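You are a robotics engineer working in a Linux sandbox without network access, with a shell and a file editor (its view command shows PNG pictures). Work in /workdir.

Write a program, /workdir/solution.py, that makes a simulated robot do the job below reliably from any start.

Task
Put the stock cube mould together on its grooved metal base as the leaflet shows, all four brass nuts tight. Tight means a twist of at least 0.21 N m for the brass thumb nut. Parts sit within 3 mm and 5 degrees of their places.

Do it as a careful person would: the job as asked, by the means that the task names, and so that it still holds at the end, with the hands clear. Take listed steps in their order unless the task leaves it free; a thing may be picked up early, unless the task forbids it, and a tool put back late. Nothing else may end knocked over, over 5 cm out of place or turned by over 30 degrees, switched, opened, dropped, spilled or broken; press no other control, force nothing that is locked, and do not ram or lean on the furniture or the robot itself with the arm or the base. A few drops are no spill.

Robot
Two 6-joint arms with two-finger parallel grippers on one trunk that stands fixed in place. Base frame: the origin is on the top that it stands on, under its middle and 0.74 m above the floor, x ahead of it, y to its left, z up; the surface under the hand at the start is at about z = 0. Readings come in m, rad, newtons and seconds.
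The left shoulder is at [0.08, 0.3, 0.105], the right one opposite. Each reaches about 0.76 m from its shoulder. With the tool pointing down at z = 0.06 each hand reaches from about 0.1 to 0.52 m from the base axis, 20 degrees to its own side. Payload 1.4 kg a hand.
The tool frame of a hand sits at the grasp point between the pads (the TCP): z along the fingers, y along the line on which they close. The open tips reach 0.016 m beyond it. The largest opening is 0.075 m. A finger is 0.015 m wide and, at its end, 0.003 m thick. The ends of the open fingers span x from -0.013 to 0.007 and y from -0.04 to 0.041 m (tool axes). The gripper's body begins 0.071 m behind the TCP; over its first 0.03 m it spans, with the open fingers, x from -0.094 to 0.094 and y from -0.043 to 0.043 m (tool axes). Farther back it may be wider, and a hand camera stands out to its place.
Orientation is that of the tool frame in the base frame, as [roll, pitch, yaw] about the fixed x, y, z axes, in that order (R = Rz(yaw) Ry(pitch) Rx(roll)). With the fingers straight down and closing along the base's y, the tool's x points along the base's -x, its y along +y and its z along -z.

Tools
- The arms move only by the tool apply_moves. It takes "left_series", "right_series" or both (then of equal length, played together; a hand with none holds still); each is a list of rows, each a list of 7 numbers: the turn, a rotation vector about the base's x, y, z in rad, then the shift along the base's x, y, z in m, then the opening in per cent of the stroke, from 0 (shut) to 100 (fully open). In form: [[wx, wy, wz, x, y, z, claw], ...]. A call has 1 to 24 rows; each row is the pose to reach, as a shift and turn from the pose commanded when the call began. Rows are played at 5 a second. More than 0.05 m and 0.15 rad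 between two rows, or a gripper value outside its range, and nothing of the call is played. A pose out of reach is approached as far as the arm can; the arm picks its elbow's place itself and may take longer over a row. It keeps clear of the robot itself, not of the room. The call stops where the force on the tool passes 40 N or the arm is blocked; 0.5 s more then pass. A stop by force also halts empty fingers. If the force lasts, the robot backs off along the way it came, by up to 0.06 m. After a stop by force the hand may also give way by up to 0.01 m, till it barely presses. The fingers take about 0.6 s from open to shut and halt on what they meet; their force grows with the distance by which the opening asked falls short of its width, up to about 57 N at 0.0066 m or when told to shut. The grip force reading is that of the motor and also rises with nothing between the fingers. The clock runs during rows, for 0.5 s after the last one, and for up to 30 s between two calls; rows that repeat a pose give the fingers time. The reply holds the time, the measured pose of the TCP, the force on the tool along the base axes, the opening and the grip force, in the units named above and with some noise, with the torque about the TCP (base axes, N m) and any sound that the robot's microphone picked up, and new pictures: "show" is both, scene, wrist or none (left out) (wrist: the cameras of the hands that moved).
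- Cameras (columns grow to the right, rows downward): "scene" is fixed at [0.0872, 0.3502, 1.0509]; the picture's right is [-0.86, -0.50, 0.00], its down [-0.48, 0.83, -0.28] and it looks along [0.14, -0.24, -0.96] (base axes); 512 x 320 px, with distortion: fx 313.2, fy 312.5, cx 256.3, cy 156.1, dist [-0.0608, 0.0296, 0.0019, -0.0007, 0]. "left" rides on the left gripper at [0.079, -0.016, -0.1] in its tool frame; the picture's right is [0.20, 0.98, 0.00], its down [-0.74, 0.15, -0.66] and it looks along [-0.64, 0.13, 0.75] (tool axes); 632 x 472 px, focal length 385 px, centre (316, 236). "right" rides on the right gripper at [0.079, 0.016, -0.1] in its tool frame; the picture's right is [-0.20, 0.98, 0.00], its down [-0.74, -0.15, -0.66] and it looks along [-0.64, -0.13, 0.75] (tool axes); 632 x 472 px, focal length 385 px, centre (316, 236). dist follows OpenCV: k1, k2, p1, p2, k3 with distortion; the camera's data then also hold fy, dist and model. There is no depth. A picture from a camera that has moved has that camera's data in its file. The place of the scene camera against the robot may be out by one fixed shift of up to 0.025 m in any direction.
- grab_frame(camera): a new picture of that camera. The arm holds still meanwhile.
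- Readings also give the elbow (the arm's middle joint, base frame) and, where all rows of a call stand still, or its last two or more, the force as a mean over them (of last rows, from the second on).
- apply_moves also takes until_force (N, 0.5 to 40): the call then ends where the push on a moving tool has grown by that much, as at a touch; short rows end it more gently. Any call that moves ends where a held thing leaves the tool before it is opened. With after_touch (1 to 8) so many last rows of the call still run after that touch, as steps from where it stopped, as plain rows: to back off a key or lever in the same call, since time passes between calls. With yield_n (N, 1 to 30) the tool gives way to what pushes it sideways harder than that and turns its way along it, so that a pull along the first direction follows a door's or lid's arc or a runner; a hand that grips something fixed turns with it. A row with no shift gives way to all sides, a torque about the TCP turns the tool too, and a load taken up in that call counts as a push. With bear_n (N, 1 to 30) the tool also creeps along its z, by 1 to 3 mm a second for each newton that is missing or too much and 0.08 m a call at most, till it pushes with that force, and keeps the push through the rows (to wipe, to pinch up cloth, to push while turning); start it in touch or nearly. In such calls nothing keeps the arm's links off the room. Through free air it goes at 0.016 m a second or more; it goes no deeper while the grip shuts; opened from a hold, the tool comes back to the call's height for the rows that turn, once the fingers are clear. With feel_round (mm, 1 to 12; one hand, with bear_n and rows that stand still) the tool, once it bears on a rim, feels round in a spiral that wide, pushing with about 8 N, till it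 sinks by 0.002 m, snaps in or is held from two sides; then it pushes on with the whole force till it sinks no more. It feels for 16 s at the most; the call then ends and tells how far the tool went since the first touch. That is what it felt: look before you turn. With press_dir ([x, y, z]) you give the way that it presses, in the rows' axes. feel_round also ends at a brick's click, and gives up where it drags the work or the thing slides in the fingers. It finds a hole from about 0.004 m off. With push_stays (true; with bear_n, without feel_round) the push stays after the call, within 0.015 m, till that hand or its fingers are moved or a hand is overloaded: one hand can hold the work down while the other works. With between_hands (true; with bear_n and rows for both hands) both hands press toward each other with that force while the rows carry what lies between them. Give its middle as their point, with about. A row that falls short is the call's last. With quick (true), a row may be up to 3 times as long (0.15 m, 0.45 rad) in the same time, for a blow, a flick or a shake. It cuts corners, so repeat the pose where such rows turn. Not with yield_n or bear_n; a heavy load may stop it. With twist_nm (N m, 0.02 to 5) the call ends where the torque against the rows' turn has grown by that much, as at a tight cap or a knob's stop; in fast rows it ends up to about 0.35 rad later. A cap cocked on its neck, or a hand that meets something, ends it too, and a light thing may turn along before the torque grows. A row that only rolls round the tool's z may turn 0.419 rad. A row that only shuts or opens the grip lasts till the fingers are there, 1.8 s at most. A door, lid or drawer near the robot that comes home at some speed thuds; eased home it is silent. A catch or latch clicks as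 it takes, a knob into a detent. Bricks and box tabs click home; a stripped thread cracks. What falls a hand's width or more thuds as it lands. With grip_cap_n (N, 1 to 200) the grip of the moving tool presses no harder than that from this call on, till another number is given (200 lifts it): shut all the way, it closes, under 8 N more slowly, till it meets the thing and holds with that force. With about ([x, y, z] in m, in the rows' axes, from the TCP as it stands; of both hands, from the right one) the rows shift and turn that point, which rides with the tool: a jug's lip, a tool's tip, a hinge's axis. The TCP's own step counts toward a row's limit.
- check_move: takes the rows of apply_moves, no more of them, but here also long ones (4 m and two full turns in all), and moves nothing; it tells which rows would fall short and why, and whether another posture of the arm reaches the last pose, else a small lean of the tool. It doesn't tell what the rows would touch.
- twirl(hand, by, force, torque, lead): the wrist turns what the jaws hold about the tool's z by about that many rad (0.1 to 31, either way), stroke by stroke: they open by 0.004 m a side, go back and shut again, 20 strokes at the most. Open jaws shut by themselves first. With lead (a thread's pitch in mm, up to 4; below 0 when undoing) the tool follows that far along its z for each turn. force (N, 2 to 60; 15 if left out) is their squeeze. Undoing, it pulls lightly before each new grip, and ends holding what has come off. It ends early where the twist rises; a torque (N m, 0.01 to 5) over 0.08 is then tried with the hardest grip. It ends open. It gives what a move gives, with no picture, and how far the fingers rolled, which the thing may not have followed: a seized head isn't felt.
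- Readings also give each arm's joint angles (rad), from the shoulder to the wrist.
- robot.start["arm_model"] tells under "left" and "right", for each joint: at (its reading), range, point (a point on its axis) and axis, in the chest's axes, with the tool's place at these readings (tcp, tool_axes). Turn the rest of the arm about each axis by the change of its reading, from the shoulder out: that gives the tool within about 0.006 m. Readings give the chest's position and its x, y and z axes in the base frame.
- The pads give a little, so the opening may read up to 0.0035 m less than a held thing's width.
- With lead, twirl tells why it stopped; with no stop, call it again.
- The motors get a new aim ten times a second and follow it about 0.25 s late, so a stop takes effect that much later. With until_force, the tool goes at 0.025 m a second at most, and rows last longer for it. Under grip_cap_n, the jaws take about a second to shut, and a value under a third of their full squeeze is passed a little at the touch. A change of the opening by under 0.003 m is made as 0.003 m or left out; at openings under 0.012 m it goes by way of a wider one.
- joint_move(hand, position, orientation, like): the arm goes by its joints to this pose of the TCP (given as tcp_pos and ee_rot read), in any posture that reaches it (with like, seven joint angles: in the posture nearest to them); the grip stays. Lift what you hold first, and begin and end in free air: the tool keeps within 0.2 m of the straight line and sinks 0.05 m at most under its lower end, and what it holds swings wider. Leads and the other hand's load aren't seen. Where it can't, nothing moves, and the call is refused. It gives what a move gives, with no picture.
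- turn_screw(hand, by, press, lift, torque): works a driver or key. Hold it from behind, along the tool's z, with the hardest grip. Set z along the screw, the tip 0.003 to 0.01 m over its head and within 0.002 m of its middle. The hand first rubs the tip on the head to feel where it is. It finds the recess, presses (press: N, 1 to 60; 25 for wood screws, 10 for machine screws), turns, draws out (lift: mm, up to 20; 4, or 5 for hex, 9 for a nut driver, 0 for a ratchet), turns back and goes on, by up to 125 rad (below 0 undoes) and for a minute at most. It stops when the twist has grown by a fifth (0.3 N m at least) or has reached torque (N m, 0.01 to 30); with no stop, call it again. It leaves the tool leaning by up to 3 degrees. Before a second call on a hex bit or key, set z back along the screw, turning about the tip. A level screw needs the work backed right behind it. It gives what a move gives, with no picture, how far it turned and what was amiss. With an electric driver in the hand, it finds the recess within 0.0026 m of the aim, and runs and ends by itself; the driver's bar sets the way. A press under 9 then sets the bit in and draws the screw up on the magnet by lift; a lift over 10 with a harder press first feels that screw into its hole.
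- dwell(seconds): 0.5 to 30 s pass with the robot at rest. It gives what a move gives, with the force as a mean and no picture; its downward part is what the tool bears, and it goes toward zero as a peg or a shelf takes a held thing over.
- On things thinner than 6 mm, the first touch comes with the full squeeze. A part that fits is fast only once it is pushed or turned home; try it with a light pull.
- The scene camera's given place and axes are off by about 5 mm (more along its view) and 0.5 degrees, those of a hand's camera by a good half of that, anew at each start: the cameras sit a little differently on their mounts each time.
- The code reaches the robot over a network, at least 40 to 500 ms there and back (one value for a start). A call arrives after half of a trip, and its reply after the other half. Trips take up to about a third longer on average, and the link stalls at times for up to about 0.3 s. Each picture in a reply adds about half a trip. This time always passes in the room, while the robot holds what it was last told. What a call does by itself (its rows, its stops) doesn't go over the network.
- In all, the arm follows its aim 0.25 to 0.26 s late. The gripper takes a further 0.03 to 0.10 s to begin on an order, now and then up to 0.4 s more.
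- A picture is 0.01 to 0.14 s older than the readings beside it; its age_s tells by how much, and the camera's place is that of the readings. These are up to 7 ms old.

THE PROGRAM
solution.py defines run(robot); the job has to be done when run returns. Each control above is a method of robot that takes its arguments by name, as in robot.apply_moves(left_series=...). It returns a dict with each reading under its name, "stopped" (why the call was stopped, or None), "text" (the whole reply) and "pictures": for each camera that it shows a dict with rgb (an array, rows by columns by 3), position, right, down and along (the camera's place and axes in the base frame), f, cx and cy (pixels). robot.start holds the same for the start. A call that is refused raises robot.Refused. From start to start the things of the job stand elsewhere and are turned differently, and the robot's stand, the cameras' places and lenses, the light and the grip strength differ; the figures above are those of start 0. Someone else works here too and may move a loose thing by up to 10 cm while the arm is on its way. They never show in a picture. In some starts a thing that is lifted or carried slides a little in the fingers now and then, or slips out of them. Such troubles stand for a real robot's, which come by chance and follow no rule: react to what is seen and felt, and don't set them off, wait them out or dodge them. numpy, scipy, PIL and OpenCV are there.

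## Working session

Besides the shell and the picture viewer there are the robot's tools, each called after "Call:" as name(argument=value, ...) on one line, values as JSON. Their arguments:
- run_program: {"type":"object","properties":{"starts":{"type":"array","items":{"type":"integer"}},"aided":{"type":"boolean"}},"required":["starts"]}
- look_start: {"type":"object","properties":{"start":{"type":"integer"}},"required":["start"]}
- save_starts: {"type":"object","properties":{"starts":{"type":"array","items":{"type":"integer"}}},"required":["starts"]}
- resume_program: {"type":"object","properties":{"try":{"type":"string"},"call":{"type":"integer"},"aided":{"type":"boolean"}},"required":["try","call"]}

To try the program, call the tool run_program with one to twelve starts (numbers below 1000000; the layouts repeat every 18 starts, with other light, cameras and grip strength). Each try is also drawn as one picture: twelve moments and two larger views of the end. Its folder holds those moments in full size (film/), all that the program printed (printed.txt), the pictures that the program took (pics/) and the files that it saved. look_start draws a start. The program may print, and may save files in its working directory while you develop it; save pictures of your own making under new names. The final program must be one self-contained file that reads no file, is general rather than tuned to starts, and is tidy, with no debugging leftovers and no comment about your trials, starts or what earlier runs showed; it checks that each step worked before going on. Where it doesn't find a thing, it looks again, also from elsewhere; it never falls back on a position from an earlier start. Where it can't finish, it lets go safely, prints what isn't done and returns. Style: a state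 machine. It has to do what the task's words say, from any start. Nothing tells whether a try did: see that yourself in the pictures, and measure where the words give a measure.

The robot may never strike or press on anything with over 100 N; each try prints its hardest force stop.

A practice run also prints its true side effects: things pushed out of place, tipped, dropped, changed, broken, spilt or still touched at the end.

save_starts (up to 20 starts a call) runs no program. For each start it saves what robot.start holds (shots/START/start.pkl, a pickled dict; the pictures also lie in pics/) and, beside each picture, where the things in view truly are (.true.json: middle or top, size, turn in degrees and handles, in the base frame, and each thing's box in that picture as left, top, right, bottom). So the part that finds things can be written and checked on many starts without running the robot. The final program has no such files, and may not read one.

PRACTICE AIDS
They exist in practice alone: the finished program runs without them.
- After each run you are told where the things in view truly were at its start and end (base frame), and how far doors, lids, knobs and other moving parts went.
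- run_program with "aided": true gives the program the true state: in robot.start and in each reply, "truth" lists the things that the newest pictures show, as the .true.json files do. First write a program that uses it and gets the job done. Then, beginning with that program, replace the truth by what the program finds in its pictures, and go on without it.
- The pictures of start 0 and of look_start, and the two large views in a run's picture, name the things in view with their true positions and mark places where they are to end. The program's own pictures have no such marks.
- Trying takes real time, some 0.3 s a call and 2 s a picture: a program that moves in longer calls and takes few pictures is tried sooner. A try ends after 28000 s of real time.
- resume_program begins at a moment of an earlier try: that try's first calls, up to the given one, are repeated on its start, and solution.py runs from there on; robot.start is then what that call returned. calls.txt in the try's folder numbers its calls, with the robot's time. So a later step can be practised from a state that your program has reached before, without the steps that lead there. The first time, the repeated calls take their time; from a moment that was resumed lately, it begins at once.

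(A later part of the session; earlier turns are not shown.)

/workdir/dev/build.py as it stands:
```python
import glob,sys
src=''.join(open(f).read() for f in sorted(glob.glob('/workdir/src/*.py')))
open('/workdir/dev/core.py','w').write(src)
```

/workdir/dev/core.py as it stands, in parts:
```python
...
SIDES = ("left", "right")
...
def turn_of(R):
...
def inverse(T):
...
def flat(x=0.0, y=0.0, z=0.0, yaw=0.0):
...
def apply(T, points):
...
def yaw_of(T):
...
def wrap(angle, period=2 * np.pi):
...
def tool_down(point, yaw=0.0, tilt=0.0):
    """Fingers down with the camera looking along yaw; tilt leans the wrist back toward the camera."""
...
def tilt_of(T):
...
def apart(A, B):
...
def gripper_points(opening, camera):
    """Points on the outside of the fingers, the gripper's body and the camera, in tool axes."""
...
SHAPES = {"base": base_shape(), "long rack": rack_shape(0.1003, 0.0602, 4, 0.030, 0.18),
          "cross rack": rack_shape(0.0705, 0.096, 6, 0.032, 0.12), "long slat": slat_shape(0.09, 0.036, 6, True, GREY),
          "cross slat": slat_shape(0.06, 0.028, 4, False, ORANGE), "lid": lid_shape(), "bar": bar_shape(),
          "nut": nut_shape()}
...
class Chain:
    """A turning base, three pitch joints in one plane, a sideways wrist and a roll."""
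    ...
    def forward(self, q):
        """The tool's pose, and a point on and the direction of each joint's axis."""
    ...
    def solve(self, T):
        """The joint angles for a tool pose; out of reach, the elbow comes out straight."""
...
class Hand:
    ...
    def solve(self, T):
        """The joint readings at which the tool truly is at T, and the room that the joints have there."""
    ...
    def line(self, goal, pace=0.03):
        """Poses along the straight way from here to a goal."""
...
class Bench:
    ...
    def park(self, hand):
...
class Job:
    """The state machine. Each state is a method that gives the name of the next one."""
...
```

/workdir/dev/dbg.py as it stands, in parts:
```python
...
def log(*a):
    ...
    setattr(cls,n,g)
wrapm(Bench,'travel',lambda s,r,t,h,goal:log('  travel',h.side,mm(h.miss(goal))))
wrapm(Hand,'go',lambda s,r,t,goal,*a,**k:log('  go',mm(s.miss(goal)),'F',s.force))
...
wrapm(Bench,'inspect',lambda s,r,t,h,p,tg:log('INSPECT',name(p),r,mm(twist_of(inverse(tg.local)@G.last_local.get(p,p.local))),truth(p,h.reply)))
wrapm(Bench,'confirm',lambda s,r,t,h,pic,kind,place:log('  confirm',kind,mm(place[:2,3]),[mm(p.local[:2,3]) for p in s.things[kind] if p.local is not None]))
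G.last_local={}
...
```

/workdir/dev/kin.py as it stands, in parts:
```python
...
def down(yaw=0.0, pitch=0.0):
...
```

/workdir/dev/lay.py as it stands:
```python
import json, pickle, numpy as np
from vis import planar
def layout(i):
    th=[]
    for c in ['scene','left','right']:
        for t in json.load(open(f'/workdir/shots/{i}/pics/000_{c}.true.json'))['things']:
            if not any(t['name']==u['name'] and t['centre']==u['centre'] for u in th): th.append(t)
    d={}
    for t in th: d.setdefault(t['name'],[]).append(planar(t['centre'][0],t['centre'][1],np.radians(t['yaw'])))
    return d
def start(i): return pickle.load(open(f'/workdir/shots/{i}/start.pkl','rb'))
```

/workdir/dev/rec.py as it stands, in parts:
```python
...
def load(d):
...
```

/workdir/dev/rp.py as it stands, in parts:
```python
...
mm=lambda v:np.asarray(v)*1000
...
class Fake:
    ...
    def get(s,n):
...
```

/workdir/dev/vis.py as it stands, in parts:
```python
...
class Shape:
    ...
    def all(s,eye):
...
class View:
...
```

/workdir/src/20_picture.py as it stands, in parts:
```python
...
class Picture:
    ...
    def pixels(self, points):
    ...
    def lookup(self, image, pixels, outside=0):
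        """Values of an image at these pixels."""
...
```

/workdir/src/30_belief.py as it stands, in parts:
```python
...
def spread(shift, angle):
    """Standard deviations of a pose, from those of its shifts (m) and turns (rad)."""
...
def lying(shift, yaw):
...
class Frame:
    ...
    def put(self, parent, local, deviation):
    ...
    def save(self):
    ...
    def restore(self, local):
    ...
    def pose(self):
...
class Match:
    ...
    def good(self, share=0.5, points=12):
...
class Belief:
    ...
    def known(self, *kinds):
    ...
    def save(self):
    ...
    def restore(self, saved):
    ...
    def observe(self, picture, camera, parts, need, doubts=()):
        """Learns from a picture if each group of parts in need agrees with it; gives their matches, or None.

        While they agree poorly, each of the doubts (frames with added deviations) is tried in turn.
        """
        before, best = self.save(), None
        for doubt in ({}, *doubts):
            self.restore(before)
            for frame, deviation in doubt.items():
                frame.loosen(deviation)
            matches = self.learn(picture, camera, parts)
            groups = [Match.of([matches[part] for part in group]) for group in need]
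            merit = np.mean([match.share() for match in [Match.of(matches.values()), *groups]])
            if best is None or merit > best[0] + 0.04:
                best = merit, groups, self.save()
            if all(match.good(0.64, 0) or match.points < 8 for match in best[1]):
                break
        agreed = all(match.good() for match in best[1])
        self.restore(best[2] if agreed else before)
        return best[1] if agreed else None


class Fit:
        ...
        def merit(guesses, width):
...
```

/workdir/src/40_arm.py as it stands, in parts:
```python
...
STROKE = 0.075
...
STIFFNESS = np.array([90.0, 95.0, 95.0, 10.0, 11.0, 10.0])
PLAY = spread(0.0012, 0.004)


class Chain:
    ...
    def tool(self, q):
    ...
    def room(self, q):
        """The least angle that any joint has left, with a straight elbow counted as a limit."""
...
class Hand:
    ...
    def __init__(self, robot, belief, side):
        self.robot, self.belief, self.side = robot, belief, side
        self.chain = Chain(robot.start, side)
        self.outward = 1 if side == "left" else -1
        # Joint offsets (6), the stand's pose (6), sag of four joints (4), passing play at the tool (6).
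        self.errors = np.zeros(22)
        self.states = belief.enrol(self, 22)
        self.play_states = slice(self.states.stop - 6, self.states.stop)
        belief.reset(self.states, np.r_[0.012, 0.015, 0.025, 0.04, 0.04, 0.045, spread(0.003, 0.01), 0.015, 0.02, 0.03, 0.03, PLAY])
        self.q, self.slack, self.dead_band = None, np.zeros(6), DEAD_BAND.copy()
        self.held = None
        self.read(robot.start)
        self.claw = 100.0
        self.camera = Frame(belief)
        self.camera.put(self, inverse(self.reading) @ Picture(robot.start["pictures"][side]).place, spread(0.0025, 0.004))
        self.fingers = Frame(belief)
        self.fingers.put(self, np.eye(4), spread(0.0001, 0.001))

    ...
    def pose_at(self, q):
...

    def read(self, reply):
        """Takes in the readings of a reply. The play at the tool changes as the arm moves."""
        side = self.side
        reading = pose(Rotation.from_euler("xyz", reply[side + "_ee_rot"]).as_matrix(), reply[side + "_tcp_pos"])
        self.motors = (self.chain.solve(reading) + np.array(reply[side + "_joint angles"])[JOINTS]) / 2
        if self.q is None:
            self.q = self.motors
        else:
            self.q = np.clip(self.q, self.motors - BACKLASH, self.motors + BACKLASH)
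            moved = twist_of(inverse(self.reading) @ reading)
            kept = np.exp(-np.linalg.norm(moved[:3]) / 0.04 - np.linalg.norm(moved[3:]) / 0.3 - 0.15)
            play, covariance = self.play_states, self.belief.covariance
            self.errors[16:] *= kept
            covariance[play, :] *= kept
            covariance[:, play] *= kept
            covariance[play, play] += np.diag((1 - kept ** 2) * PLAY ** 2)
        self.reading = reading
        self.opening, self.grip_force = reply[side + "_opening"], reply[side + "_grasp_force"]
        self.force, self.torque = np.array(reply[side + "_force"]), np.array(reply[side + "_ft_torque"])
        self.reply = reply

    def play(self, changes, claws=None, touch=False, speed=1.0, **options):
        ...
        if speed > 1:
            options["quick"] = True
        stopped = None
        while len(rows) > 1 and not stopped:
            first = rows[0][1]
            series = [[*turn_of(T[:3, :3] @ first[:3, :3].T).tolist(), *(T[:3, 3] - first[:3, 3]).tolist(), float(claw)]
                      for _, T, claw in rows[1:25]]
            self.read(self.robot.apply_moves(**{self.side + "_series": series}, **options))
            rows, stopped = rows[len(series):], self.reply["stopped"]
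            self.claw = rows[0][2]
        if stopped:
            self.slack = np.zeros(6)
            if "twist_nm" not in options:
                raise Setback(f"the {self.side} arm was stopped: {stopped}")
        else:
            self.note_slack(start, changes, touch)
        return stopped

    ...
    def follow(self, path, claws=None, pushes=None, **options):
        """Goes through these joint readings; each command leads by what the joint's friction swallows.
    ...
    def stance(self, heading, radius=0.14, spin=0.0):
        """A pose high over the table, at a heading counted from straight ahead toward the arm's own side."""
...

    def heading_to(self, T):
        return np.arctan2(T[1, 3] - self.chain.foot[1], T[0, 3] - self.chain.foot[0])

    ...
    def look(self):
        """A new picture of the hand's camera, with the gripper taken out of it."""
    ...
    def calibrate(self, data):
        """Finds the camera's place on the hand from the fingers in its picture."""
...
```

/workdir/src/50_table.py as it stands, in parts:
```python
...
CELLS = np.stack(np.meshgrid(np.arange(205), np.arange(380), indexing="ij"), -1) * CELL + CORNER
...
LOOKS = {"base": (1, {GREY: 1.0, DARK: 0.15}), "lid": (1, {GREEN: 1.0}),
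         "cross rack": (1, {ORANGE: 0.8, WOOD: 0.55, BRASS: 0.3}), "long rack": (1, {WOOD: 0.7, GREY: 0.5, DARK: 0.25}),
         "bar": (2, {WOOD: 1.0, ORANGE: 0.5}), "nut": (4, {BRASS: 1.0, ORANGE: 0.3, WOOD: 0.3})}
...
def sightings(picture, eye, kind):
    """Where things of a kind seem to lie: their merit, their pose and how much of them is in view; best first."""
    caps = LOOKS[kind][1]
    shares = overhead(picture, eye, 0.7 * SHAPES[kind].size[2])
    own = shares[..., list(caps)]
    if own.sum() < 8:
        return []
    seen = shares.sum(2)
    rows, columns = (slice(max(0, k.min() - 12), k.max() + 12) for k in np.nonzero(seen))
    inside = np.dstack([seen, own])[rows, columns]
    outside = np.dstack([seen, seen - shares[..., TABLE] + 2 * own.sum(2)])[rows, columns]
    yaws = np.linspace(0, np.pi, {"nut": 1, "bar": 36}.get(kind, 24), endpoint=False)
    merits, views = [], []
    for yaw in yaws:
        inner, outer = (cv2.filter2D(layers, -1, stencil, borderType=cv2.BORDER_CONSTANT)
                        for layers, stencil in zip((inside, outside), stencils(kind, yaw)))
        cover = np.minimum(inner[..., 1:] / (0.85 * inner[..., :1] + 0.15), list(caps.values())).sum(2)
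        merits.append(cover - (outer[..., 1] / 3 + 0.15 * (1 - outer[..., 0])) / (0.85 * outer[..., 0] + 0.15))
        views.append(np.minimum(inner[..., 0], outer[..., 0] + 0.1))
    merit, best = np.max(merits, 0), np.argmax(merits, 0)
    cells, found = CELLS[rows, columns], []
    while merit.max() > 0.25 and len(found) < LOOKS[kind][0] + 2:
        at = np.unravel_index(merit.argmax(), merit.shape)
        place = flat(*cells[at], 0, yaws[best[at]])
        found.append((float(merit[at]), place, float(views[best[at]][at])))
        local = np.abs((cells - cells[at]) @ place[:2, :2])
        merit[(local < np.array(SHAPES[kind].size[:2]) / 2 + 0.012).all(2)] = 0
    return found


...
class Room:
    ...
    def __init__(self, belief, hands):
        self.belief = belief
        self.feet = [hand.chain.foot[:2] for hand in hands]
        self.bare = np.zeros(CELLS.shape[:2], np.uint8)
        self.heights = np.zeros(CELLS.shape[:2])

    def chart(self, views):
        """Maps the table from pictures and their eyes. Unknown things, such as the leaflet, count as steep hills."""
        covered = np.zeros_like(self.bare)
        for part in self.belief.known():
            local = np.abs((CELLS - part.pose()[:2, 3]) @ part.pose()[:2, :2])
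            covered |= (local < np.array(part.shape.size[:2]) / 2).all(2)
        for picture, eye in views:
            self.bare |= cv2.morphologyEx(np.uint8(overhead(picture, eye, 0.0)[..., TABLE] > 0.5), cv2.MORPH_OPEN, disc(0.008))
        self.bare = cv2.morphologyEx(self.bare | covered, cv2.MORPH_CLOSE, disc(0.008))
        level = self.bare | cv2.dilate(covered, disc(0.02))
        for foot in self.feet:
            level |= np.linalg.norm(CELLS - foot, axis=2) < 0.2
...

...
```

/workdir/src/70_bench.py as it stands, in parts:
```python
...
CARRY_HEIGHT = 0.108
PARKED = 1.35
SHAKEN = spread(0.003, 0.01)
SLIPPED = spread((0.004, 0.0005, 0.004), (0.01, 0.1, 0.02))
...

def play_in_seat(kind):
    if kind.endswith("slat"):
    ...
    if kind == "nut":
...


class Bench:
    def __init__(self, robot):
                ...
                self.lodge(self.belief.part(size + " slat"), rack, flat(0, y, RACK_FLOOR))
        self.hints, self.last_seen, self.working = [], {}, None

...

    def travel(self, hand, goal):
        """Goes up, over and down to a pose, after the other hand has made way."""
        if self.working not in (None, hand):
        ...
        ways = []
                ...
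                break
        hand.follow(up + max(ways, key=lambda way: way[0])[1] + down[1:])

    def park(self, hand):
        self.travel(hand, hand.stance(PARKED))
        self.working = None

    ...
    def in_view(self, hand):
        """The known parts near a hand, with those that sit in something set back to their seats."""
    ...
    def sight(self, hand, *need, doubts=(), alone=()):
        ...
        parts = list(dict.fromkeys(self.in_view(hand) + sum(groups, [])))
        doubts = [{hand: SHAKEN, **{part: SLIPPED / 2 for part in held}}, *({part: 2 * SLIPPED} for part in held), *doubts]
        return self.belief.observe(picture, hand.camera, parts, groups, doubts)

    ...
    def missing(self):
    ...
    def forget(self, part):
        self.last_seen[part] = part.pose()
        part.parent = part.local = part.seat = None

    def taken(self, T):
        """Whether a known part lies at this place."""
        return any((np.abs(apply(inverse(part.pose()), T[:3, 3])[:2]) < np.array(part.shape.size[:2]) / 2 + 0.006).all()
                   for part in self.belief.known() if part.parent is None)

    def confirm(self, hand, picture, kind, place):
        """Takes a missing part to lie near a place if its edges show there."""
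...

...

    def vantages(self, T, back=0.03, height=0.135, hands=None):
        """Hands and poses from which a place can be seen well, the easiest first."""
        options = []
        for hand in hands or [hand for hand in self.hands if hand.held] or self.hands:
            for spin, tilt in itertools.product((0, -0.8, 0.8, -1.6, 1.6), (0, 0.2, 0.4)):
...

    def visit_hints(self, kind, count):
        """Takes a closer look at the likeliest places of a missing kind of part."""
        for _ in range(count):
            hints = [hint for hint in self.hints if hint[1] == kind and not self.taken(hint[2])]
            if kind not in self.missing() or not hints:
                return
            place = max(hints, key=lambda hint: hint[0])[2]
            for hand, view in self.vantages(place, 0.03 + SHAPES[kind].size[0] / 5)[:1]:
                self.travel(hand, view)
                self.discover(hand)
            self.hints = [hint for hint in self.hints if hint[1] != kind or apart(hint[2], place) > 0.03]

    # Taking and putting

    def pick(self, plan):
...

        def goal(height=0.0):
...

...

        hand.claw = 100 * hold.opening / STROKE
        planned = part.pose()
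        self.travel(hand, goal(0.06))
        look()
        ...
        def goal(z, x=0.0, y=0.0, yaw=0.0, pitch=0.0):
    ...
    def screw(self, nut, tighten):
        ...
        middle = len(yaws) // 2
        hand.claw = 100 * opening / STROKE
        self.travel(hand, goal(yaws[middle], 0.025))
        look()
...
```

View /tmp/a.png

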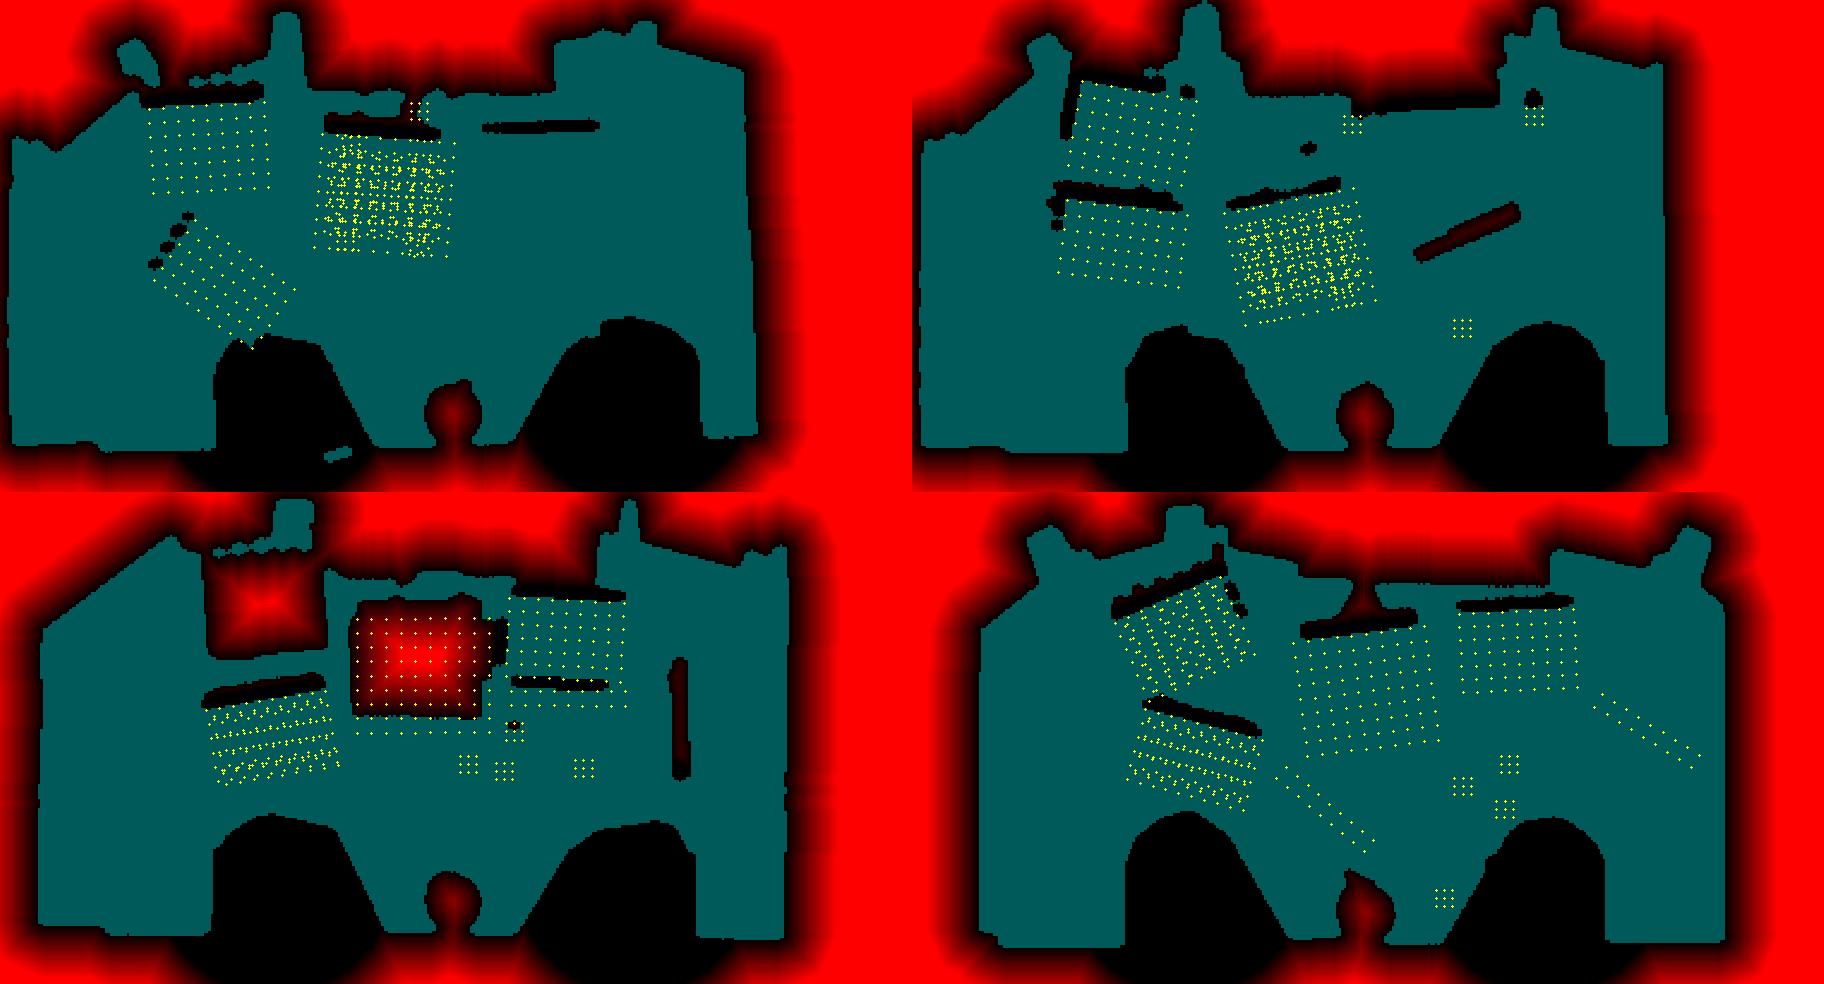

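```bash
cd /workdir && python3 - <<'E'
p='src/70_bench.py'; s=open(p).read()
a=s.index('    def confirm('); b=s.index('    def vantages(')
s=s[:a]+'''    def confirm(self, view, kind, place):
        """Takes a missing part to lie near a place if its edges show there."""
        hand, part = view.hand, next(part for part in self.things[kind] if part.local is None)
        if part in self.last_seen and abs(wrap(yaw_of(place) - yaw_of(self.last_seen[part]))) > np.pi / 2:
            place = place @ flat(yaw=np.pi)
        others, before = self.in_view(hand), self.belief.save()
        part.put(None, place, lying(0.014, 0.12))
        family = self.belief.family(part)
        matches = self.belief.observe(view.picture, hand.camera, others + family, [family], [{hand: SHAKEN}])
        found, doubt = part.local, self.belief.doubt(part, hand.camera)
        part.local = None
        if matches and matches[0].good(0.62, 40) and doubt[:2].max() < 0.004 and not self.taken(found):
            for other in self.belief.known("bar", "nut"):
                if other.parent is None and covers(part.shape, found, other.pose()):
                    self.forget(other)
            part.local = found
        else:
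            self.belief.restore(before)

    def view(self, hand):
        return View(hand, hand.look(), hand.q)

    def review(self, views):
        """Learns what some views show of the known parts."""
        for view in views:
            view.hand.recall(view.q)
            if known := self.in_view(view.hand):
                self.belief.observe(view.picture, view.hand.camera, known, [known], [{view.hand: SHAKEN}])

    def seek(self, view, kind):
        """Tries the hints for a kind of part that a view bears out."""
        view.hand.recall(view.q)
        fresh, tried = sightings(view.picture, eye_of(view), kind), []
        for _, place in sorted(fresh + self.hints[kind], key=lambda hint: -hint[0]):
            outline = apply(inverse(eye_of(view)) @ place, SHAPES[kind].outline())
            shown = view.picture.lookup(view.picture.free, view.picture.pixels(outline)).mean() > 0.65
            backed = any(apart(place, T) < 0.05 and merit > 0.55 for merit, T in fresh)
            repeated = any(apart(place, T) < 0.02 and abs(wrap(yaw_of(place) - yaw_of(T), np.pi)) < 0.2 for T in tried)
            if kind in self.missing() and shown and backed and not repeated and not self.taken(place) and len(tried) < 4:
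                tried.append(place)
                self.confirm(view, kind, place)
        self.hints[kind] += fresh

    def discover(self, views):
        """Looks for the missing parts in some views, the large ones first, and charts the table."""
        postures = [hand.q for hand in self.hands]
        self.review(views)
        for kind in self.missing():
            merits = [max((merit for merit, _ in sightings(view.picture, eye_of(view), kind)), default=0) for view in views]
            for k in np.argsort(merits)[::-1]:
                if kind in self.missing() and merits[k] > 0:
                    self.seek(views[k], kind)
            if len(views) > 1 and kind not in self.missing():
                self.review([view for view, merit in zip(views, merits) if merit > 0])
        self.room.chart([(view.picture, eye_of(view)) for view in views])
        for hand, q in zip(self.hands, postures):
            hand.recall(q)

    def glance(self, data):
        """Takes hints from a picture of the scene camera."""
        picture = Picture(data)
        for kind in self.missing():
            self.hints[kind] += sightings(picture, picture.place, kind)

    def sweep(self, radius=0.14, spin=0.0):
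        """Swings the hands over the table, looking for parts and mapping what is in the way."""
        views = []
        for hand in self.lookouts():
            for heading in np.linspace(-1.25 if radius < 0.16 else -0.8, PARKED if radius < 0.16 else 0.7, 7):
                self.travel(hand, hand.stance(heading, radius, spin * hand.outward), STROKE)
                views.append(self.view(hand))
        self.discover(views)

    def lookouts(self):
        """The hands to search with: a hand that holds something is not put aside."""
        return [hand for hand in self.hands if hand.held] or self.hands

'''+s[b:]
s=s.replace("for hand in hands or [hand for hand in self.hands if hand.held] or self.hands:","for hand in hands or self.lookouts():")
a=s.index('    def visit_hints('); b=s.index('    # Taking and putting')
s=s[:a]+'''    def visit_hints(self, kind, count):
        """Takes a closer look at the likeliest places of a missing kind of part."""
        for _ in range(count):
            hints = [hint for hint in self.hints[kind] if not self.taken(hint[1])]
            if kind not in self.missing() or not hints:
                return
            place = max(hints, key=lambda hint: hint[0])[1]
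            for hand, view in self.vantages(place, 0.03 + SHAPES[kind].size[0] / 5)[:1]:
                self.travel(hand, view, STROKE)
                self.discover([self.view(hand)])
            self.hints[kind] = [hint for hint in self.hints[kind] if apart(hint[1], place) > 0.03]

'''+s[b:]
s=s.replace('''        return any((np.abs(apply(inverse(part.pose()), T[:3, 3])[:2]) < np.array(part.shape.size[:2]) / 2 + 0.006).all()
                   for part in self.belief.known() if part.parent is None)''','''        return any(covers(part.shape, part.pose(), T) for part in self.belief.known() if part.parent is None)''')
s=s.replace("self.hints, self.last_seen, self.working = [], {}, None","self.hints, self.last_seen, self.working = {kind: [] for kind in LOOKS}, {}, None")
s=s.replace('''def play_in_seat(kind):''','''View = collections.namedtuple("View", "hand picture q")


def eye_of(view):
    return view.hand.pose_at(view.q) @ view.hand.camera.local


def covers(shape, T, other):
    """Whether a shape lying at T covers the middle of another pose."""
    return (np.abs(apply(inverse(T), other[:3, 3])[:2]) < np.array(shape.size[:2]) / 2 + 0.006).all()


def play_in_seat(kind):''')
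s=s.replace('''    def travel(self, hand, goal):
        """Goes up, over and down to a pose, after the other hand has made way."""''','''    def travel(self, hand, goal, opening=None):
        """Goes up, over and down to a pose, after the other hand has made way. Empty fingers take an opening on the way."""''')
s=s.replace('''        hand.follow(up + max(ways, key=lambda way: way[0])[1] + down[1:])''','''        way = max(ways, key=lambda way: way[0])[1] + down[1:]
        claw = hand.claw if opening is None or hand.held else 100 * opening / STROKE
        hand.follow(up + way, [hand.claw] * len(up) + [claw] * len(way))''')
s=s.replace('''        hand.claw = 100 * hold.opening / STROKE
        planned = part.pose()
        self.travel(hand, goal(0.06))''','''        planned = part.pose()
        self.travel(hand, goal(0.06), hold.opening)''')
s=s.replace('''        hand.claw = 100 * opening / STROKE
        self.travel(hand, goal(yaws[middle], 0.025))''','''        self.travel(hand, goal(yaws[middle], 0.025), opening)''')
s=s.replace("self.travel(hand, hand.stance(PARKED))","self.travel(hand, hand.parked())")
s=s.replace("        self.last_seen[part] = part.pose()\n","        self.last_seen[part] = part.pose()\n        self.hints[part.kind] = []\n")
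s=s.replace("PARKED = 1.35\n","")
open(p,'w').write(s)

p='src/40_arm.py'; s=open(p).read()
s=s.replace('''            kept = np.exp(-np.linalg.norm(moved[:3]) / 0.04 - np.linalg.norm(moved[3:]) / 0.3 - 0.15)
            play, covariance = self.play_states, self.belief.covariance
            self.errors[16:] *= kept
            covariance[play, :] *= kept
            covariance[:, play] *= kept
            covariance[play, play] += np.diag((1 - kept ** 2) * PLAY ** 2)
''','''            self.fade(np.exp(-np.linalg.norm(moved[:3]) / 0.04 - np.linalg.norm(moved[3:]) / 0.3 - 0.15))
''')
s=s.replace('''    def read(self, reply):''','''    def fade(self, kept):
        """Keeps only a share of what is known about the play at the tool."""
        play, covariance = self.play_states, self.belief.covariance
        self.errors[16:] *= kept
        covariance[play, :] *= kept
        covariance[:, play] *= kept
        covariance[play, play] += np.diag((1 - kept ** 2) * PLAY ** 2)

    def recall(self, q):
        """Thinks of the arm as standing at other readings, to study a picture that was taken there."""
        if q is not self.q:
            self.q = q
            self.fade(0.0)

    def read(self, reply):''')
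s=s.replace("spread(0.003, 0.01), 0.015, 0.02, 0.03, 0.03, PLAY]","spread(0.004, 0.015), 0.028, 0.03, 0.04, 0.03, PLAY]")
s=s.replace("PLAY = spread(0.0012, 0.004)\n","PLAY = spread(0.0012, 0.004)\nPARKED = 1.35\n")
s=s.replace('''    def heading_to(self, T):''','''    def parked(self):
        return self.stance(PARKED, 0.22)

    def heading_to(self, T):''')
s=s.replace('''            rows, stopped = rows[len(series):], self.reply["stopped"]
''','''            rows, stopped = rows[len(series):], self.reply["stopped"]
            stopped = stopped or next((why for what, why in self.reply.items() if "out of reach" in what), None)
''')
open(p,'w').write(s)

p='src/50_table.py'; s=open(p).read()
s=s.replace('"""Where things of a kind seem to lie: their merit, their pose and how much of them is in view; best first."""','"""Where things of a kind seem to lie: their merits and poses, the best first."""')
s=s.replace("    merits, views = [], []\n","    merits = []\n").replace("        views.append(np.minimum(inner[..., 0], outer[..., 0] + 0.1))\n","")
s=s.replace("while merit.max() > 0.25 and","while merit.max() > 0.4 and").replace("found.append((float(merit[at]), place, float(views[best[at]][at])))","found.append((float(merit[at]), place))")
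s=s.replace('''        self.heights = np.zeros(CELLS.shape[:2])
''','''        self.covered, self.heights = self.bare.copy(), np.zeros(CELLS.shape[:2])
''')
s=s.replace("        covered = np.zeros_like(self.bare)\n","").replace("            covered |= (local","            self.covered |= (local").replace("self.bare | covered","self.bare | self.covered").replace("cv2.dilate(covered,","cv2.dilate(self.covered,")
s=s.replace("        for part in self.belief.known():\n            local = np.abs((CELLS","        for part in filter(lambda part: part.parent is None, self.belief.known()):\n            local = np.abs((CELLS")
open(p,'w').write(s)

p='src/30_belief.py'; s=open(p).read()
s=s.replace('''        for doubt in ({}, *doubts):''','''        for count, doubt in enumerate(({}, *doubts)):''')
s=s.replace("merit > best[0] + 0.04","merit > best[0] + 0.025").replace("match.good(0.64, 0) or","match.good(0.68 if count else 0.8, 0) or")
open(p,'w').write(s)
p='src/70_bench.py'; s=open(p).read()
s=s.replace("*({part: 2 * SLIPPED} for part in held), *doubts]","*({part: 2 * SLIPPED} for part in held),\n                  *doubts, {hand: 2.5 * SHAKEN}]")
open(p,'w').write(s)
p='dev/dbg.py'; s=open(p).read()
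s=s.replace("lambda s,r,t,h,goal:log('  travel'","lambda s,r,t,h,goal,*a:log('  travel'").replace("lambda s,r,t,h,pic,kind,place:","lambda s,r,t,v,kind,place:")
open(p,'w').write(s)
E
python3 dev/build.py; cat > dev/sv.py <<'E'
from rp import *
import sys,time
from lay import layout
names={'base':'mould base','lid':'mould lid','bar':'clamp bar','nut':'brass thumb nut','long slat':'long slat','cross slat':'cross slat'}
def survey(run):
    F=Fake('/workdir/runs/'+run,0); j=Job(F); b=j.bench; views=[]; tr={}
    for h in b.hands: h.calibrate(F.start['pictures'][h.side])
    b.glance(F.start['pictures']['scene'])
    for n in range(0,34):
        if n not in F.L or len(views)==14: break
        e=F.L[n]
        for t in e[3].get('truth') or []: tr.setdefault(t['name'],set()).add(tuple(t['centre'][:2]))
        if n==0: continue
        h=b.hands['right_series' in e[2]]; F.n=n-1
        if e[2].get('show'): views.append(b.view(h))
        else: h.read(e[3])
    b.discover(views); return j,tr
if __name__=='__main__':
  for run in sys.argv[1:]:
    t=time.time(); j,tr=survey(run); b=j.bench
    e={k:[round(1000*min(np.linalg.norm(p.pose()[:2,3]-c) for c in tr[v])) for p in b.belief.known(k)] for k,v in names.items()}
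    print(run,f'{time.time()-t:.0f}s',e,b.missing(),[(k,[mm(T[:2,3]).tolist() for m,T in sorted(b.hints[k],key=lambda h:-h[0]) if not b.taken(T)][:2]) for k in b.missing()])
    for o in [j,j.bench,*j.bench.hands]: o.robot=None
    for h in b.hands: h.reply=None
    pickle.dump(j,open(f'/tmp/sv_{run}.pkl','wb'))
E
cd dev; export OMP_NUM_THREADS=1; (python3 sv.py 017_start{0,1,2,3} 013_start2 > /tmp/o.txt & python3 sv.py 013_start{4,5,6,7,8}; wait; cat /tmp/o.txt); D='[*doubts,{h:2.5*SHAKEN}]' python3 bench.py v
```

```text
017_start0 34s {'base': [7], 'lid': [12], 'bar': [15, 11], 'nut': [245, 181, 10, 10], 'long slat': [3, 3, 3, 2], 'cross slat': [7, 7, 7, 7, 8, 8]} [] []
017_start1 32s {'base': [3], 'lid': [6], 'bar': [4, 5], 'nut': [3, 6, 6, 7], 'long slat': [5, 5, 4, 4], 'cross slat': [6, 6, 5, 5, 4, 5]} [] []
017_start2 36s {'base': [10], 'lid': [3], 'bar': [6, 9], 'nut': [125, 10, 57, 10], 'long slat': [11, 12, 11, 12], 'cross slat': []} ['cross rack'] [('cross rack', [[512.0, 296.00000000000006], [484.0, 360.0000000000001]])]
017_start3 30s {'base': [5], 'lid': [5], 'bar': [5, 5], 'nut': [5, 5, 71, 5], 'long slat': [4, 4, 4, 4], 'cross slat': [3, 3, 4, 4, 4, 3]} [] []
_start0_0042.pkl base True 1.6 0.73 0.74
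_start0_0301.pkl base True 2.9 0.83 0.81
_start0_0332.pkl bar True 1.6 0.87 0.84
_start0_0332.pkl bar True 1.8 0.87 0.88
_start0_0348.pkl base True 2.1 0.76 0.72
_start0_0360.pkl bar True 3.0 0.92 0.85
_start0_0360.pkl bar True 1.7 0.92 0.83
_start0_0371.pkl base True 2.7 0.85 0.81
_start0_0420.pkl base True 5.8 0.89 0.83
_start0_0420.pkl base True 1.9 0.89 0.82
_start1_0317.pkl base True 3.3 0.87 0.83
_start1_0341.pkl bar True 1.5 0.93 0.84
_start1_0341.pkl bar True 3.8 0.93 0.89
_start1_0386.pkl nut True 3.6 0.89 0.89
_start1_0386.pkl nut True 2.5 0.89 0.82
_start3_0079.pkl base True 1.9 0.85 0.75
_start3_0087.pkl base True 1.5 0.81 0.73
n 136 failed 0 wrong>1.5mm 17 poorer 10 time 0.62Traceback (most recent call last):
  File "/workdir/dev/sv.py", line 20, in <module>
    t=time.time(); j,tr=survey(run); b=j.bench
                        ~~~~~~^^^^^
  File "/workdir/dev/sv.py", line 16, in survey
    else: h.read(e[3])
          ~~~~~~^^^^^^
  File "/workdir/dev/core.py", line 960, in read
    reading = pose(Rotation.from_euler("xyz", reply[side + "_ee_rot"]).as_matrix(), reply[side + "_tcp_pos"])
                                              ~~~~~^^^^^^^^^^^^^^^^^^
KeyError: 'left_ee_rot'
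Traceback (most recent call last):
  File "/workdir/dev/sv.py", line 20, in <module>
    t=time.time(); j,tr=survey(run); b=j.bench
                        ~~~~~~^^^^^
  File "/workdir/dev/sv.py", line 16, in survey
    else: h.read(e[3])
          ~~~~~~^^^^^^
  File "/workdir/dev/core.py", line 960, in read
    reading = pose(Rotation.from_euler("xyz", reply[side + "_ee_rot"]).as_matrix(), reply[side + "_tcp_pos"])
                                              ~~~~~^^^^^^^^^^^^^^^^^^
KeyError: 'left_ee_rot'
```

```bash
cd /workdir && cat > solution.py <<'E'
import sys; sys.path.insert(0,'/workdir/dev')
from core import *
import pickle
def run(robot):
    b=Bench(robot); rng=np.random.default_rng(0); out=[]
    for h in b.hands: b.park(h)
    for h in b.hands:
        b.travel(h,h.stance(-0.7,0.33)); o=b.hands[h is b.hands[0]]
        here=h.chain.tool(h.q+h.slack); n=0
        while n<330:
            mode=rng.random()
            if mode<0.75: p=(rng.uniform(0.0,0.26),h.outward*rng.uniform(-0.33,0.16),rng.uniform(0.02,0.15))
            else:
                a=rng.uniform(-2,2); p=h.chain.foot+np.r_[rng.uniform(0.08,0.2)*np.array([np.cos(a),np.sin(a)]),rng.uniform(0.02,0.15)]
            T=tool_down(p,h.heading_to(flat(*p))+rng.uniform(-2,2),rng.choice([0,0,0.2,0.4]))
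            q,room=h.solve(T)
            if room<0.04: continue
            n+=1; rows=[]
            for s in (0.34,0.67,1):
                M=h.chain.tool(h.q+(q-h.q)*s); rows.append([*turn_of(M[:3,:3]@here[:3,:3].T).tolist(),*(M[:3,3]-here[:3,3]).tolist(),60.0])
            r=robot.check_move(**{h.side+'_series':rows}); out.append((h.side,q,o.q,r['text']))
        b.park(h)
    pickle.dump(out,open('probe.pkl','wb')); print(h.reply['left_elbow'],h.reply['right_elbow'])
E
```

```text
(no output)
```

Call:
run_program(starts=[9], aided=true)

```text
start 9: the program ran to its end; ended at 286 s after 670 calls; force stops 0; side effects: none; picture: runs/018_start9/film.png
truly, at the start (base frame, m): mould base middle [0.253, 0.079, 0.039], turned 178.0 degrees; long slat middle [0.299, 0.403, 0.025], turned -107.0 degrees; long slat middle [0.328, 0.395, 0.025], turned -107.0 degrees; long slat middle [0.357, 0.386, 0.025], turned -107.0 degrees; long slat middle [0.385, 0.377, 0.025], turned -107.0 degrees; cross slat middle [0.518, 0.441, 0.021], turned 10.0 degrees; cross slat middle [0.523, 0.41, 0.021], turned 10.0 degrees; cross slat middle [0.528, 0.378, 0.021], turned 10.0 degrees; cross slat middle [0.534, 0.347, 0.021], turned 10.0 degrees; cross slat middle [0.539, 0.315, 0.021], turned 10.0 degrees; cross slat middle [0.544, 0.284, 0.021], turned 10.0 degrees; mould lid middle [0.451, -0.141, 0.018], turned -89.0 degrees; clamp bar middle [0.34, -0.134, 0.006], turned -87.0 degrees; clamp bar middle [0.223, -0.345, 0.006], turned 8.0 degrees; brass thumb nut middle [0.42, 0.009, 0.008], turned -2.0 degrees; brass thumb nut middle [0.234, -0.088, 0.008], turned 134.0 degrees
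truly, at the end (base frame, m): mould base middle [0.253, 0.079, 0.039], turned 178.0 degrees; long slat middle [0.299, 0.403, 0.025], turned -107.0 degrees; long slat middle [0.328, 0.395, 0.025], turned -107.0 degrees; long slat middle [0.357, 0.386, 0.025], turned -107.0 degrees; long slat middle [0.385, 0.377, 0.025], turned -107.0 degrees; cross slat middle [0.518, 0.441, 0.021], turned 10.0 degrees; cross slat middle [0.523, 0.41, 0.021], turned 10.0 degrees; cross slat middle [0.528, 0.378, 0.021], turned 10.0 degrees; cross slat middle [0.534, 0.347, 0.021], turned 10.0 degrees; cross slat middle [0.539, 0.315, 0.021], turned 10.0 degrees; cross slat middle [0.544, 0.284, 0.021], turned 10.0 degrees; mould lid middle [0.451, -0.141, 0.018], turned -89.0 degrees; clamp bar middle [0.34, -0.134, 0.006], turned -87.0 degrees; clamp bar middle [0.223, -0.345, 0.006], turned 8.0 degrees; brass thumb nut middle [0.234, -0.088, 0.008], turned 134.0 degrees; brass thumb nut middle [0.286, -0.162, 0.008], turned 32.0 degrees
[0.063, 0.3141, 0.369] [0.0638, -0.3149, 0.3689]
```

```bash
cd /workdir/dev && cat > pr.py <<'E'
from rp import *
import re,collections
from lay import start
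P=pickle.load(open('../runs/018_start9/probe.pkl','rb')); st=start(9); C={s:Chain(st,s) for s in SIDES}
print(C['left'].foot,C['left'].shoulder,mm(C['left'].lengths),mm(C['left'].reach),mm(C['left'].bends))
why=lambda t:(re.findall(r'row \d+: ([^;)]*)',t) or ['ok'])[-1]
print(collections.Counter(why(p[3]) for p in P)); print(P[0][3][:200])
def seg(pts,a,b):
    t=np.clip((pts-a)@(b-a)/((b-a)@(b-a)),0,1); return np.linalg.norm(pts-a-t[:,None]*(b-a),axis=1).min()
rows=[]
for side,q,qo,t in P:
    o=SIDES[side=='left']; T,pts,_=C[side].forward(q); To,po,_=C[o].forward(qo)
    g=apply(T,gripper_points(0.045,(0.079,-0.016 if side=='left' else 0.016,-0.1)))
    arm=np.vstack([np.linspace(pts[i],pts[i+1],8) for i in (2,3)]+[np.linspace(pts[4],T[:3,3],8)[:5]])
    rows.append((why(t),min(seg(g,po[i],po[i+1]) for i in range(4)),min(seg(arm,po[i],po[i+1]) for i in range(4)),np.linalg.norm(g[:,:2],axis=1).min(),np.linalg.norm(arm[:,:2],axis=1).min(),min(seg(g,pts[i],pts[i+1]) for i in range(2))))
for w in sorted({r[0] for r in rows}):
    a=np.array([r[1:] for r in rows if r[0]==w]); print(w,len(a))
    if w=='ok': print(mm(np.sort(a,0)[:6]).round().T)
    else: print(mm(np.sort(a,0)[::-1][:8]).round().T)
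E
python3 pr.py
```

```text
[0.1 0.3 0. ] [0.  0.1] [264.  252.2  74. ] [ 44.   -0.  166.3] [  -0.3 -240.3   -0.7]
Counter({'ok': 484, "the arm would meet the robot's body": 160, 'joint 6 at its end (1 is at the shoulder': 11, 'joint 4 at its end (1 is at the shoulder': 4, 'joint 4, 6 at its end (1 is at the shoulder': 1})
every row is in reach
joint 4 at its end (1 is at the shoulder 4
[[698. 671. 646. 629.]
 [533. 501. 475. 466.]
 [406. 367. 345. 321.]
 [222. 207. 201. 166.]
 [115.  88.  53.  35.]]
joint 4, 6 at its end (1 is at the shoulder 1
[[690.]
 [499.]
 [384.]
 [204.]
 [ 76.]]
joint 6 at its end (1 is at the shoulder 11
[[748. 741. 729. 702. 699. 697. 692. 691.]
 [583. 562. 553. 544. 542. 542. 537. 534.]
 [436. 426. 418. 416. 411. 402. 391. 390.]
 [278. 247. 246. 246. 240. 235. 231. 221.]
 [135. 113. 108. 104.  95.  93.  90.  77.]]
ok 484
[[ 74.  82.  83.  84.  86.  87.]
 [139. 143. 152. 157. 161. 163.]
 [  2.   5.   7.  10.  10.  11.]
 [ 10.  17.  18.  25.  29.  41.]
 [ 23.  24.  26.  27.  28.  28.]]
the arm would meet the robot's body 160
[[698. 698. 673. 669. 661. 647. 632. 631.]
 [614. 613. 613. 612. 600. 590. 590. 586.]
 [394. 385. 367. 354. 345. 344. 342. 339.]
 [305. 305. 304. 304. 304. 303. 301. 298.]
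 [236. 232. 231. 230. 228. 226. 225. 225.]]
```

```bash
cd /workdir/dev && cat >> pr.py <<'E'
im=np.full((700,1500,3),255,np.uint8)
X=lambda p:(int(750-p[1]*1400),int(520-p[0]*1400))
for side,q,qo,t in P:
    T,pts,_=C[side].forward(q); s=np.array([1,1 if side=='left' else -1,1]); w=why(t); rs=re.findall(r'row (\d+):',t)
    c=(0,160,0) if w=='ok' else (0,0,255) if 'body' in w else (255,0,0)
    if 'body' in w and '3' not in rs: c=(0,200,255)
    cv2.circle(im,X(T[:3,3]*s),int(2+T[2,3]*35),c,1+(w!='ok')); cv2.line(im,X(T[:3,3]*s),X(apply(T,(0.015,0,0))*s),c,1)
for p in ((0,0),C['left'].foot,C['right'].foot): cv2.circle(im,X(p),8,(0,0,0),-1)
cv2.imwrite('/tmp/a.png',im)
for p in [p for p in P if 'body' in p[3]][:4]: print(p[3][:330])
E
python3 pr.py | tail -4
```

```text
left hand would fall short: row 3 (row 3: the arm would meet the robot's body; short by 0.046 m and 0.035 rad; no clear posture reaches the last pose from here; it does with the tool turned by [-0.506, 0.105, 0.0] rad about the base axes)
left hand would fall short: row 3 (row 3: the arm would meet the robot's body; short by 0.082 m and 0.0 rad; no clear posture reaches the last pose from here)
left hand would fall short: row 3 (row 3: the arm would meet the robot's body; short by 0.017 m and 0.122 rad; no clear posture reaches the last pose from here; it does with the tool turned by [0.017, 0.244, 0.105] rad about the base axes)
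left hand would fall short: row 3 (row 3: the arm would meet the robot's body; short by 0.027 m and 0.052 rad; no clear posture reaches the last pose from here)
```

View /tmp/a.png

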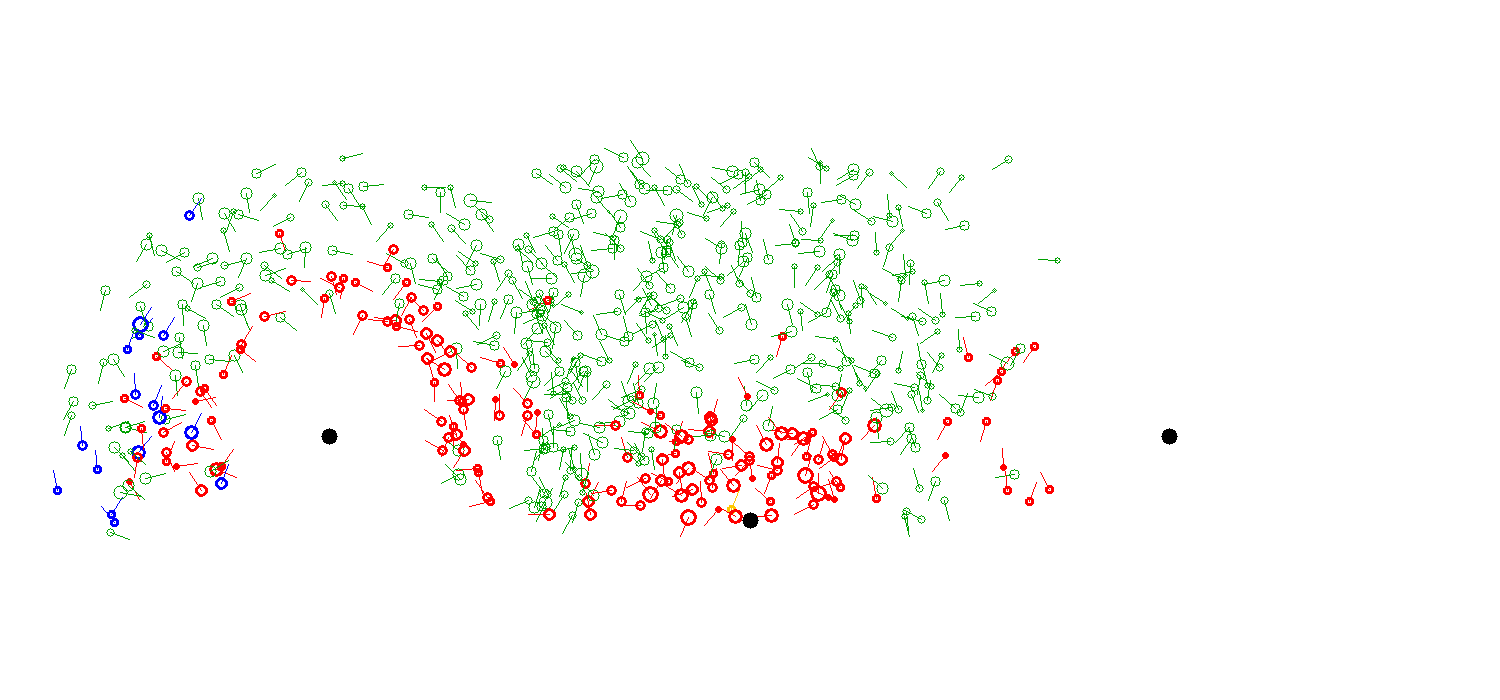

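```bash
cd /workdir/dev && python3 - <<'E'
exec(open('pr.py').read().split("rows=[]")[0].replace('print(','(lambda *a:0)('))
R=[]
for side,q,qo,t in P:
    T,pts,_=C[side].forward(q); w=why(t)
    if 'joint' in w: 
        continue
    g=apply(T,gripper_points(0.045,(0.079,-0.016 if side=='left' else 0.016,-0.1)))
    pole=np.linalg.norm(g[:,:2],axis=1).min(); foot=min(np.linalg.norm(g[:,:2]-C[s].foot[:2],axis=1).min() for s in SIDES)
    R.append((w=='ok',pole,foot))
    if w!='ok' and pole>0.06 and foot>0.06: print(side[0],mm(T[:3,3]).round(),'yaw',round(yaw_of(T),1),'tilt',round(np.pi-tilt_of(T),1),'pole',round(pole*1000),'foot',round(foot*1000),re.findall(r'row (\d): .*?short by ([\d.]+) m and ([\d.]+)',t))
R=np.array(R)
for lo in range(0,100,10): print(lo,[( int(((R[:,k]>=lo/1e3)&(R[:,k]<lo/1e3+.01)&(R[:,3-k]>.07)&(R[:,0]==1)).sum()), int(((R[:,k]>=lo/1e3)&(R[:,k]<lo/1e3+.01)&(R[:,3-k]>.07)&(R[:,0]==0)).sum())) for k in (1,2)])
E
```

```text
l [171. 328.  74.] yaw 1.5 tilt 0.4 pole 239 foot 65 [('3', '0.017', '0.122')]
l [ 13. 186.  30.] yaw -1.3 tilt 0.0 pole 85 foot 64 [('3', '0.027', '0.052')]
l [  46. -140.   28.] yaw -0.7 tilt 0.0 pole 73 foot 73 [('3', '0.037', '0.0')]
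l [111. 168.  23.] yaw -2.5 tilt 0.2 pole 113 foot 95 [('3', '0.019', '0.122')]
l [ 120. -189.   50.] yaw -0.7 tilt 0.2 pole 107 foot 80 [('3', '0.016', '0.017')]
l [ 124. -203.   40.] yaw -0.6 tilt 0.4 pole 115 foot 72 [('3', '0.024', '0.035')]
l [ 106. -180.   50.] yaw -0.9 tilt 0.2 pole 82 foot 68 [('3', '0.022', '0.017')]
l [  71. -141.   43.] yaw -0.5 tilt 0.0 pole 87 foot 100 [('3', '0.012', '0.0')]
l [ 74. 159.  71.] yaw -0.3 tilt 0.0 pole 131 foot 89 [('3', '0.013', '0.017')]
l [180. 259.  38.] yaw -1.9 tilt 0.0 pole 214 foot 83 [('3', '0.005', '0.017')]
l [ 77. 152.  26.] yaw -0.1 tilt 0.2 pole 116 foot 102 [('3', '0.023', '0.052')]
l [ 13. 115.  95.] yaw 2.6 tilt 0.0 pole 65 foot 141 [('3', '0.069', '0.716')]
l [  99. -177.   30.] yaw -0.4 tilt 0.0 pole 134 foot 85 [('3', '0.027', '0.017')]
l [ 45. 437.  72.] yaw -0.2 tilt 0.2 pole 394 foot 88 [('3', '0.015', '0.017')]
l [ 61. 152.  44.] yaw -2.4 tilt 0.4 pole 94 foot 65 [('3', '0.009', '0.052')]
r [ 71. 169.  55.] yaw 0.3 tilt 0.0 pole 124 foot 84 [('3', '0.031', '0.035')]
r [   4. -114.   93.] yaw 2.9 tilt 0.0 pole 66 foot 132 [('3', '0.055', '0.419')]
r [  99. -403.   67.] yaw 0.7 tilt 0.0 pole 342 foot 60 [('3', '0.033', '0.0')]
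r [  48. -417.   75.] yaw -0.4 tilt 0.2 pole 339 foot 70 [('3', '0.025', '0.07')]
r [ 170. -282.   52.] yaw -1.1 tilt 0.4 pole 181 foot 61 [('3', '0.025', '0.157')]
r [  28. -443.   28.] yaw -0.5 tilt 0.2 pole 354 foot 99 [('3', '0.042', '0.105')]
r [  66. -435.   50.] yaw -0.1 tilt 0.0 pole 385 foot 90 [('3', '0.035', '0.07')]
r [ 149. -233.   83.] yaw 2.4 tilt 0.0 pole 177 foot 66 [('3', '0.009', '0.07')]
r [  83. -159.   67.] yaw 2.4 tilt 0.0 pole 77 foot 79 [('3', '0.011', '0.07')]
r [116. 156.  29.] yaw 2.9 tilt 0.0 pole 135 foot 82 [('3', '0.006', '0.035')]
r [  75. -179.   73.] yaw 3.1 tilt 0.2 pole 132 foot 78 [('3', '0.005', '0.035')]
r [ 156. -370.   35.] yaw -2.0 tilt 0.2 pole 323 foot 73 [('3', '0.021', '0.175')]
r [  26. -117.   84.] yaw -3.0 tilt 0.0 pole 76 foot 142 [('3', '0.05', '0.489')]
r [  42. -417.   49.] yaw -2.7 tilt 0.0 pole 367 foot 62 [('3', '0.072', '2.635')]
r [ 109. -199.   66.] yaw 2.3 tilt 0.4 pole 162 foot 61 [('3', '0.022', '0.14')]
r [ 21. 184.  37.] yaw 3.0 tilt 0.4 pole 141 foot 75 [('3', '0.073', '0.349')]
r [  86. -182.   27.] yaw 0.0 tilt 0.0 pole 145 foot 75 [('3', '0.027', '0.052')]
r [ 37. 181.  26.] yaw 3.1 tilt 0.4 pole 138 foot 76 [('3', '0.066', '0.332')]
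0 [(3, 41), (2, 11)]
10 [(11, 17), (8, 12)]
20 [(15, 9), (6, 3)]
30 [(13, 1), (8, 6)]
40 [(15, 3), (10, 13)]
50 [(13, 0), (10, 11)]
60 [(23, 2), (17, 10)]
70 [(34, 3), (21, 8)]
80 [(25, 1), (24, 7)]
90 [(29, 0), (9, 3)]
```

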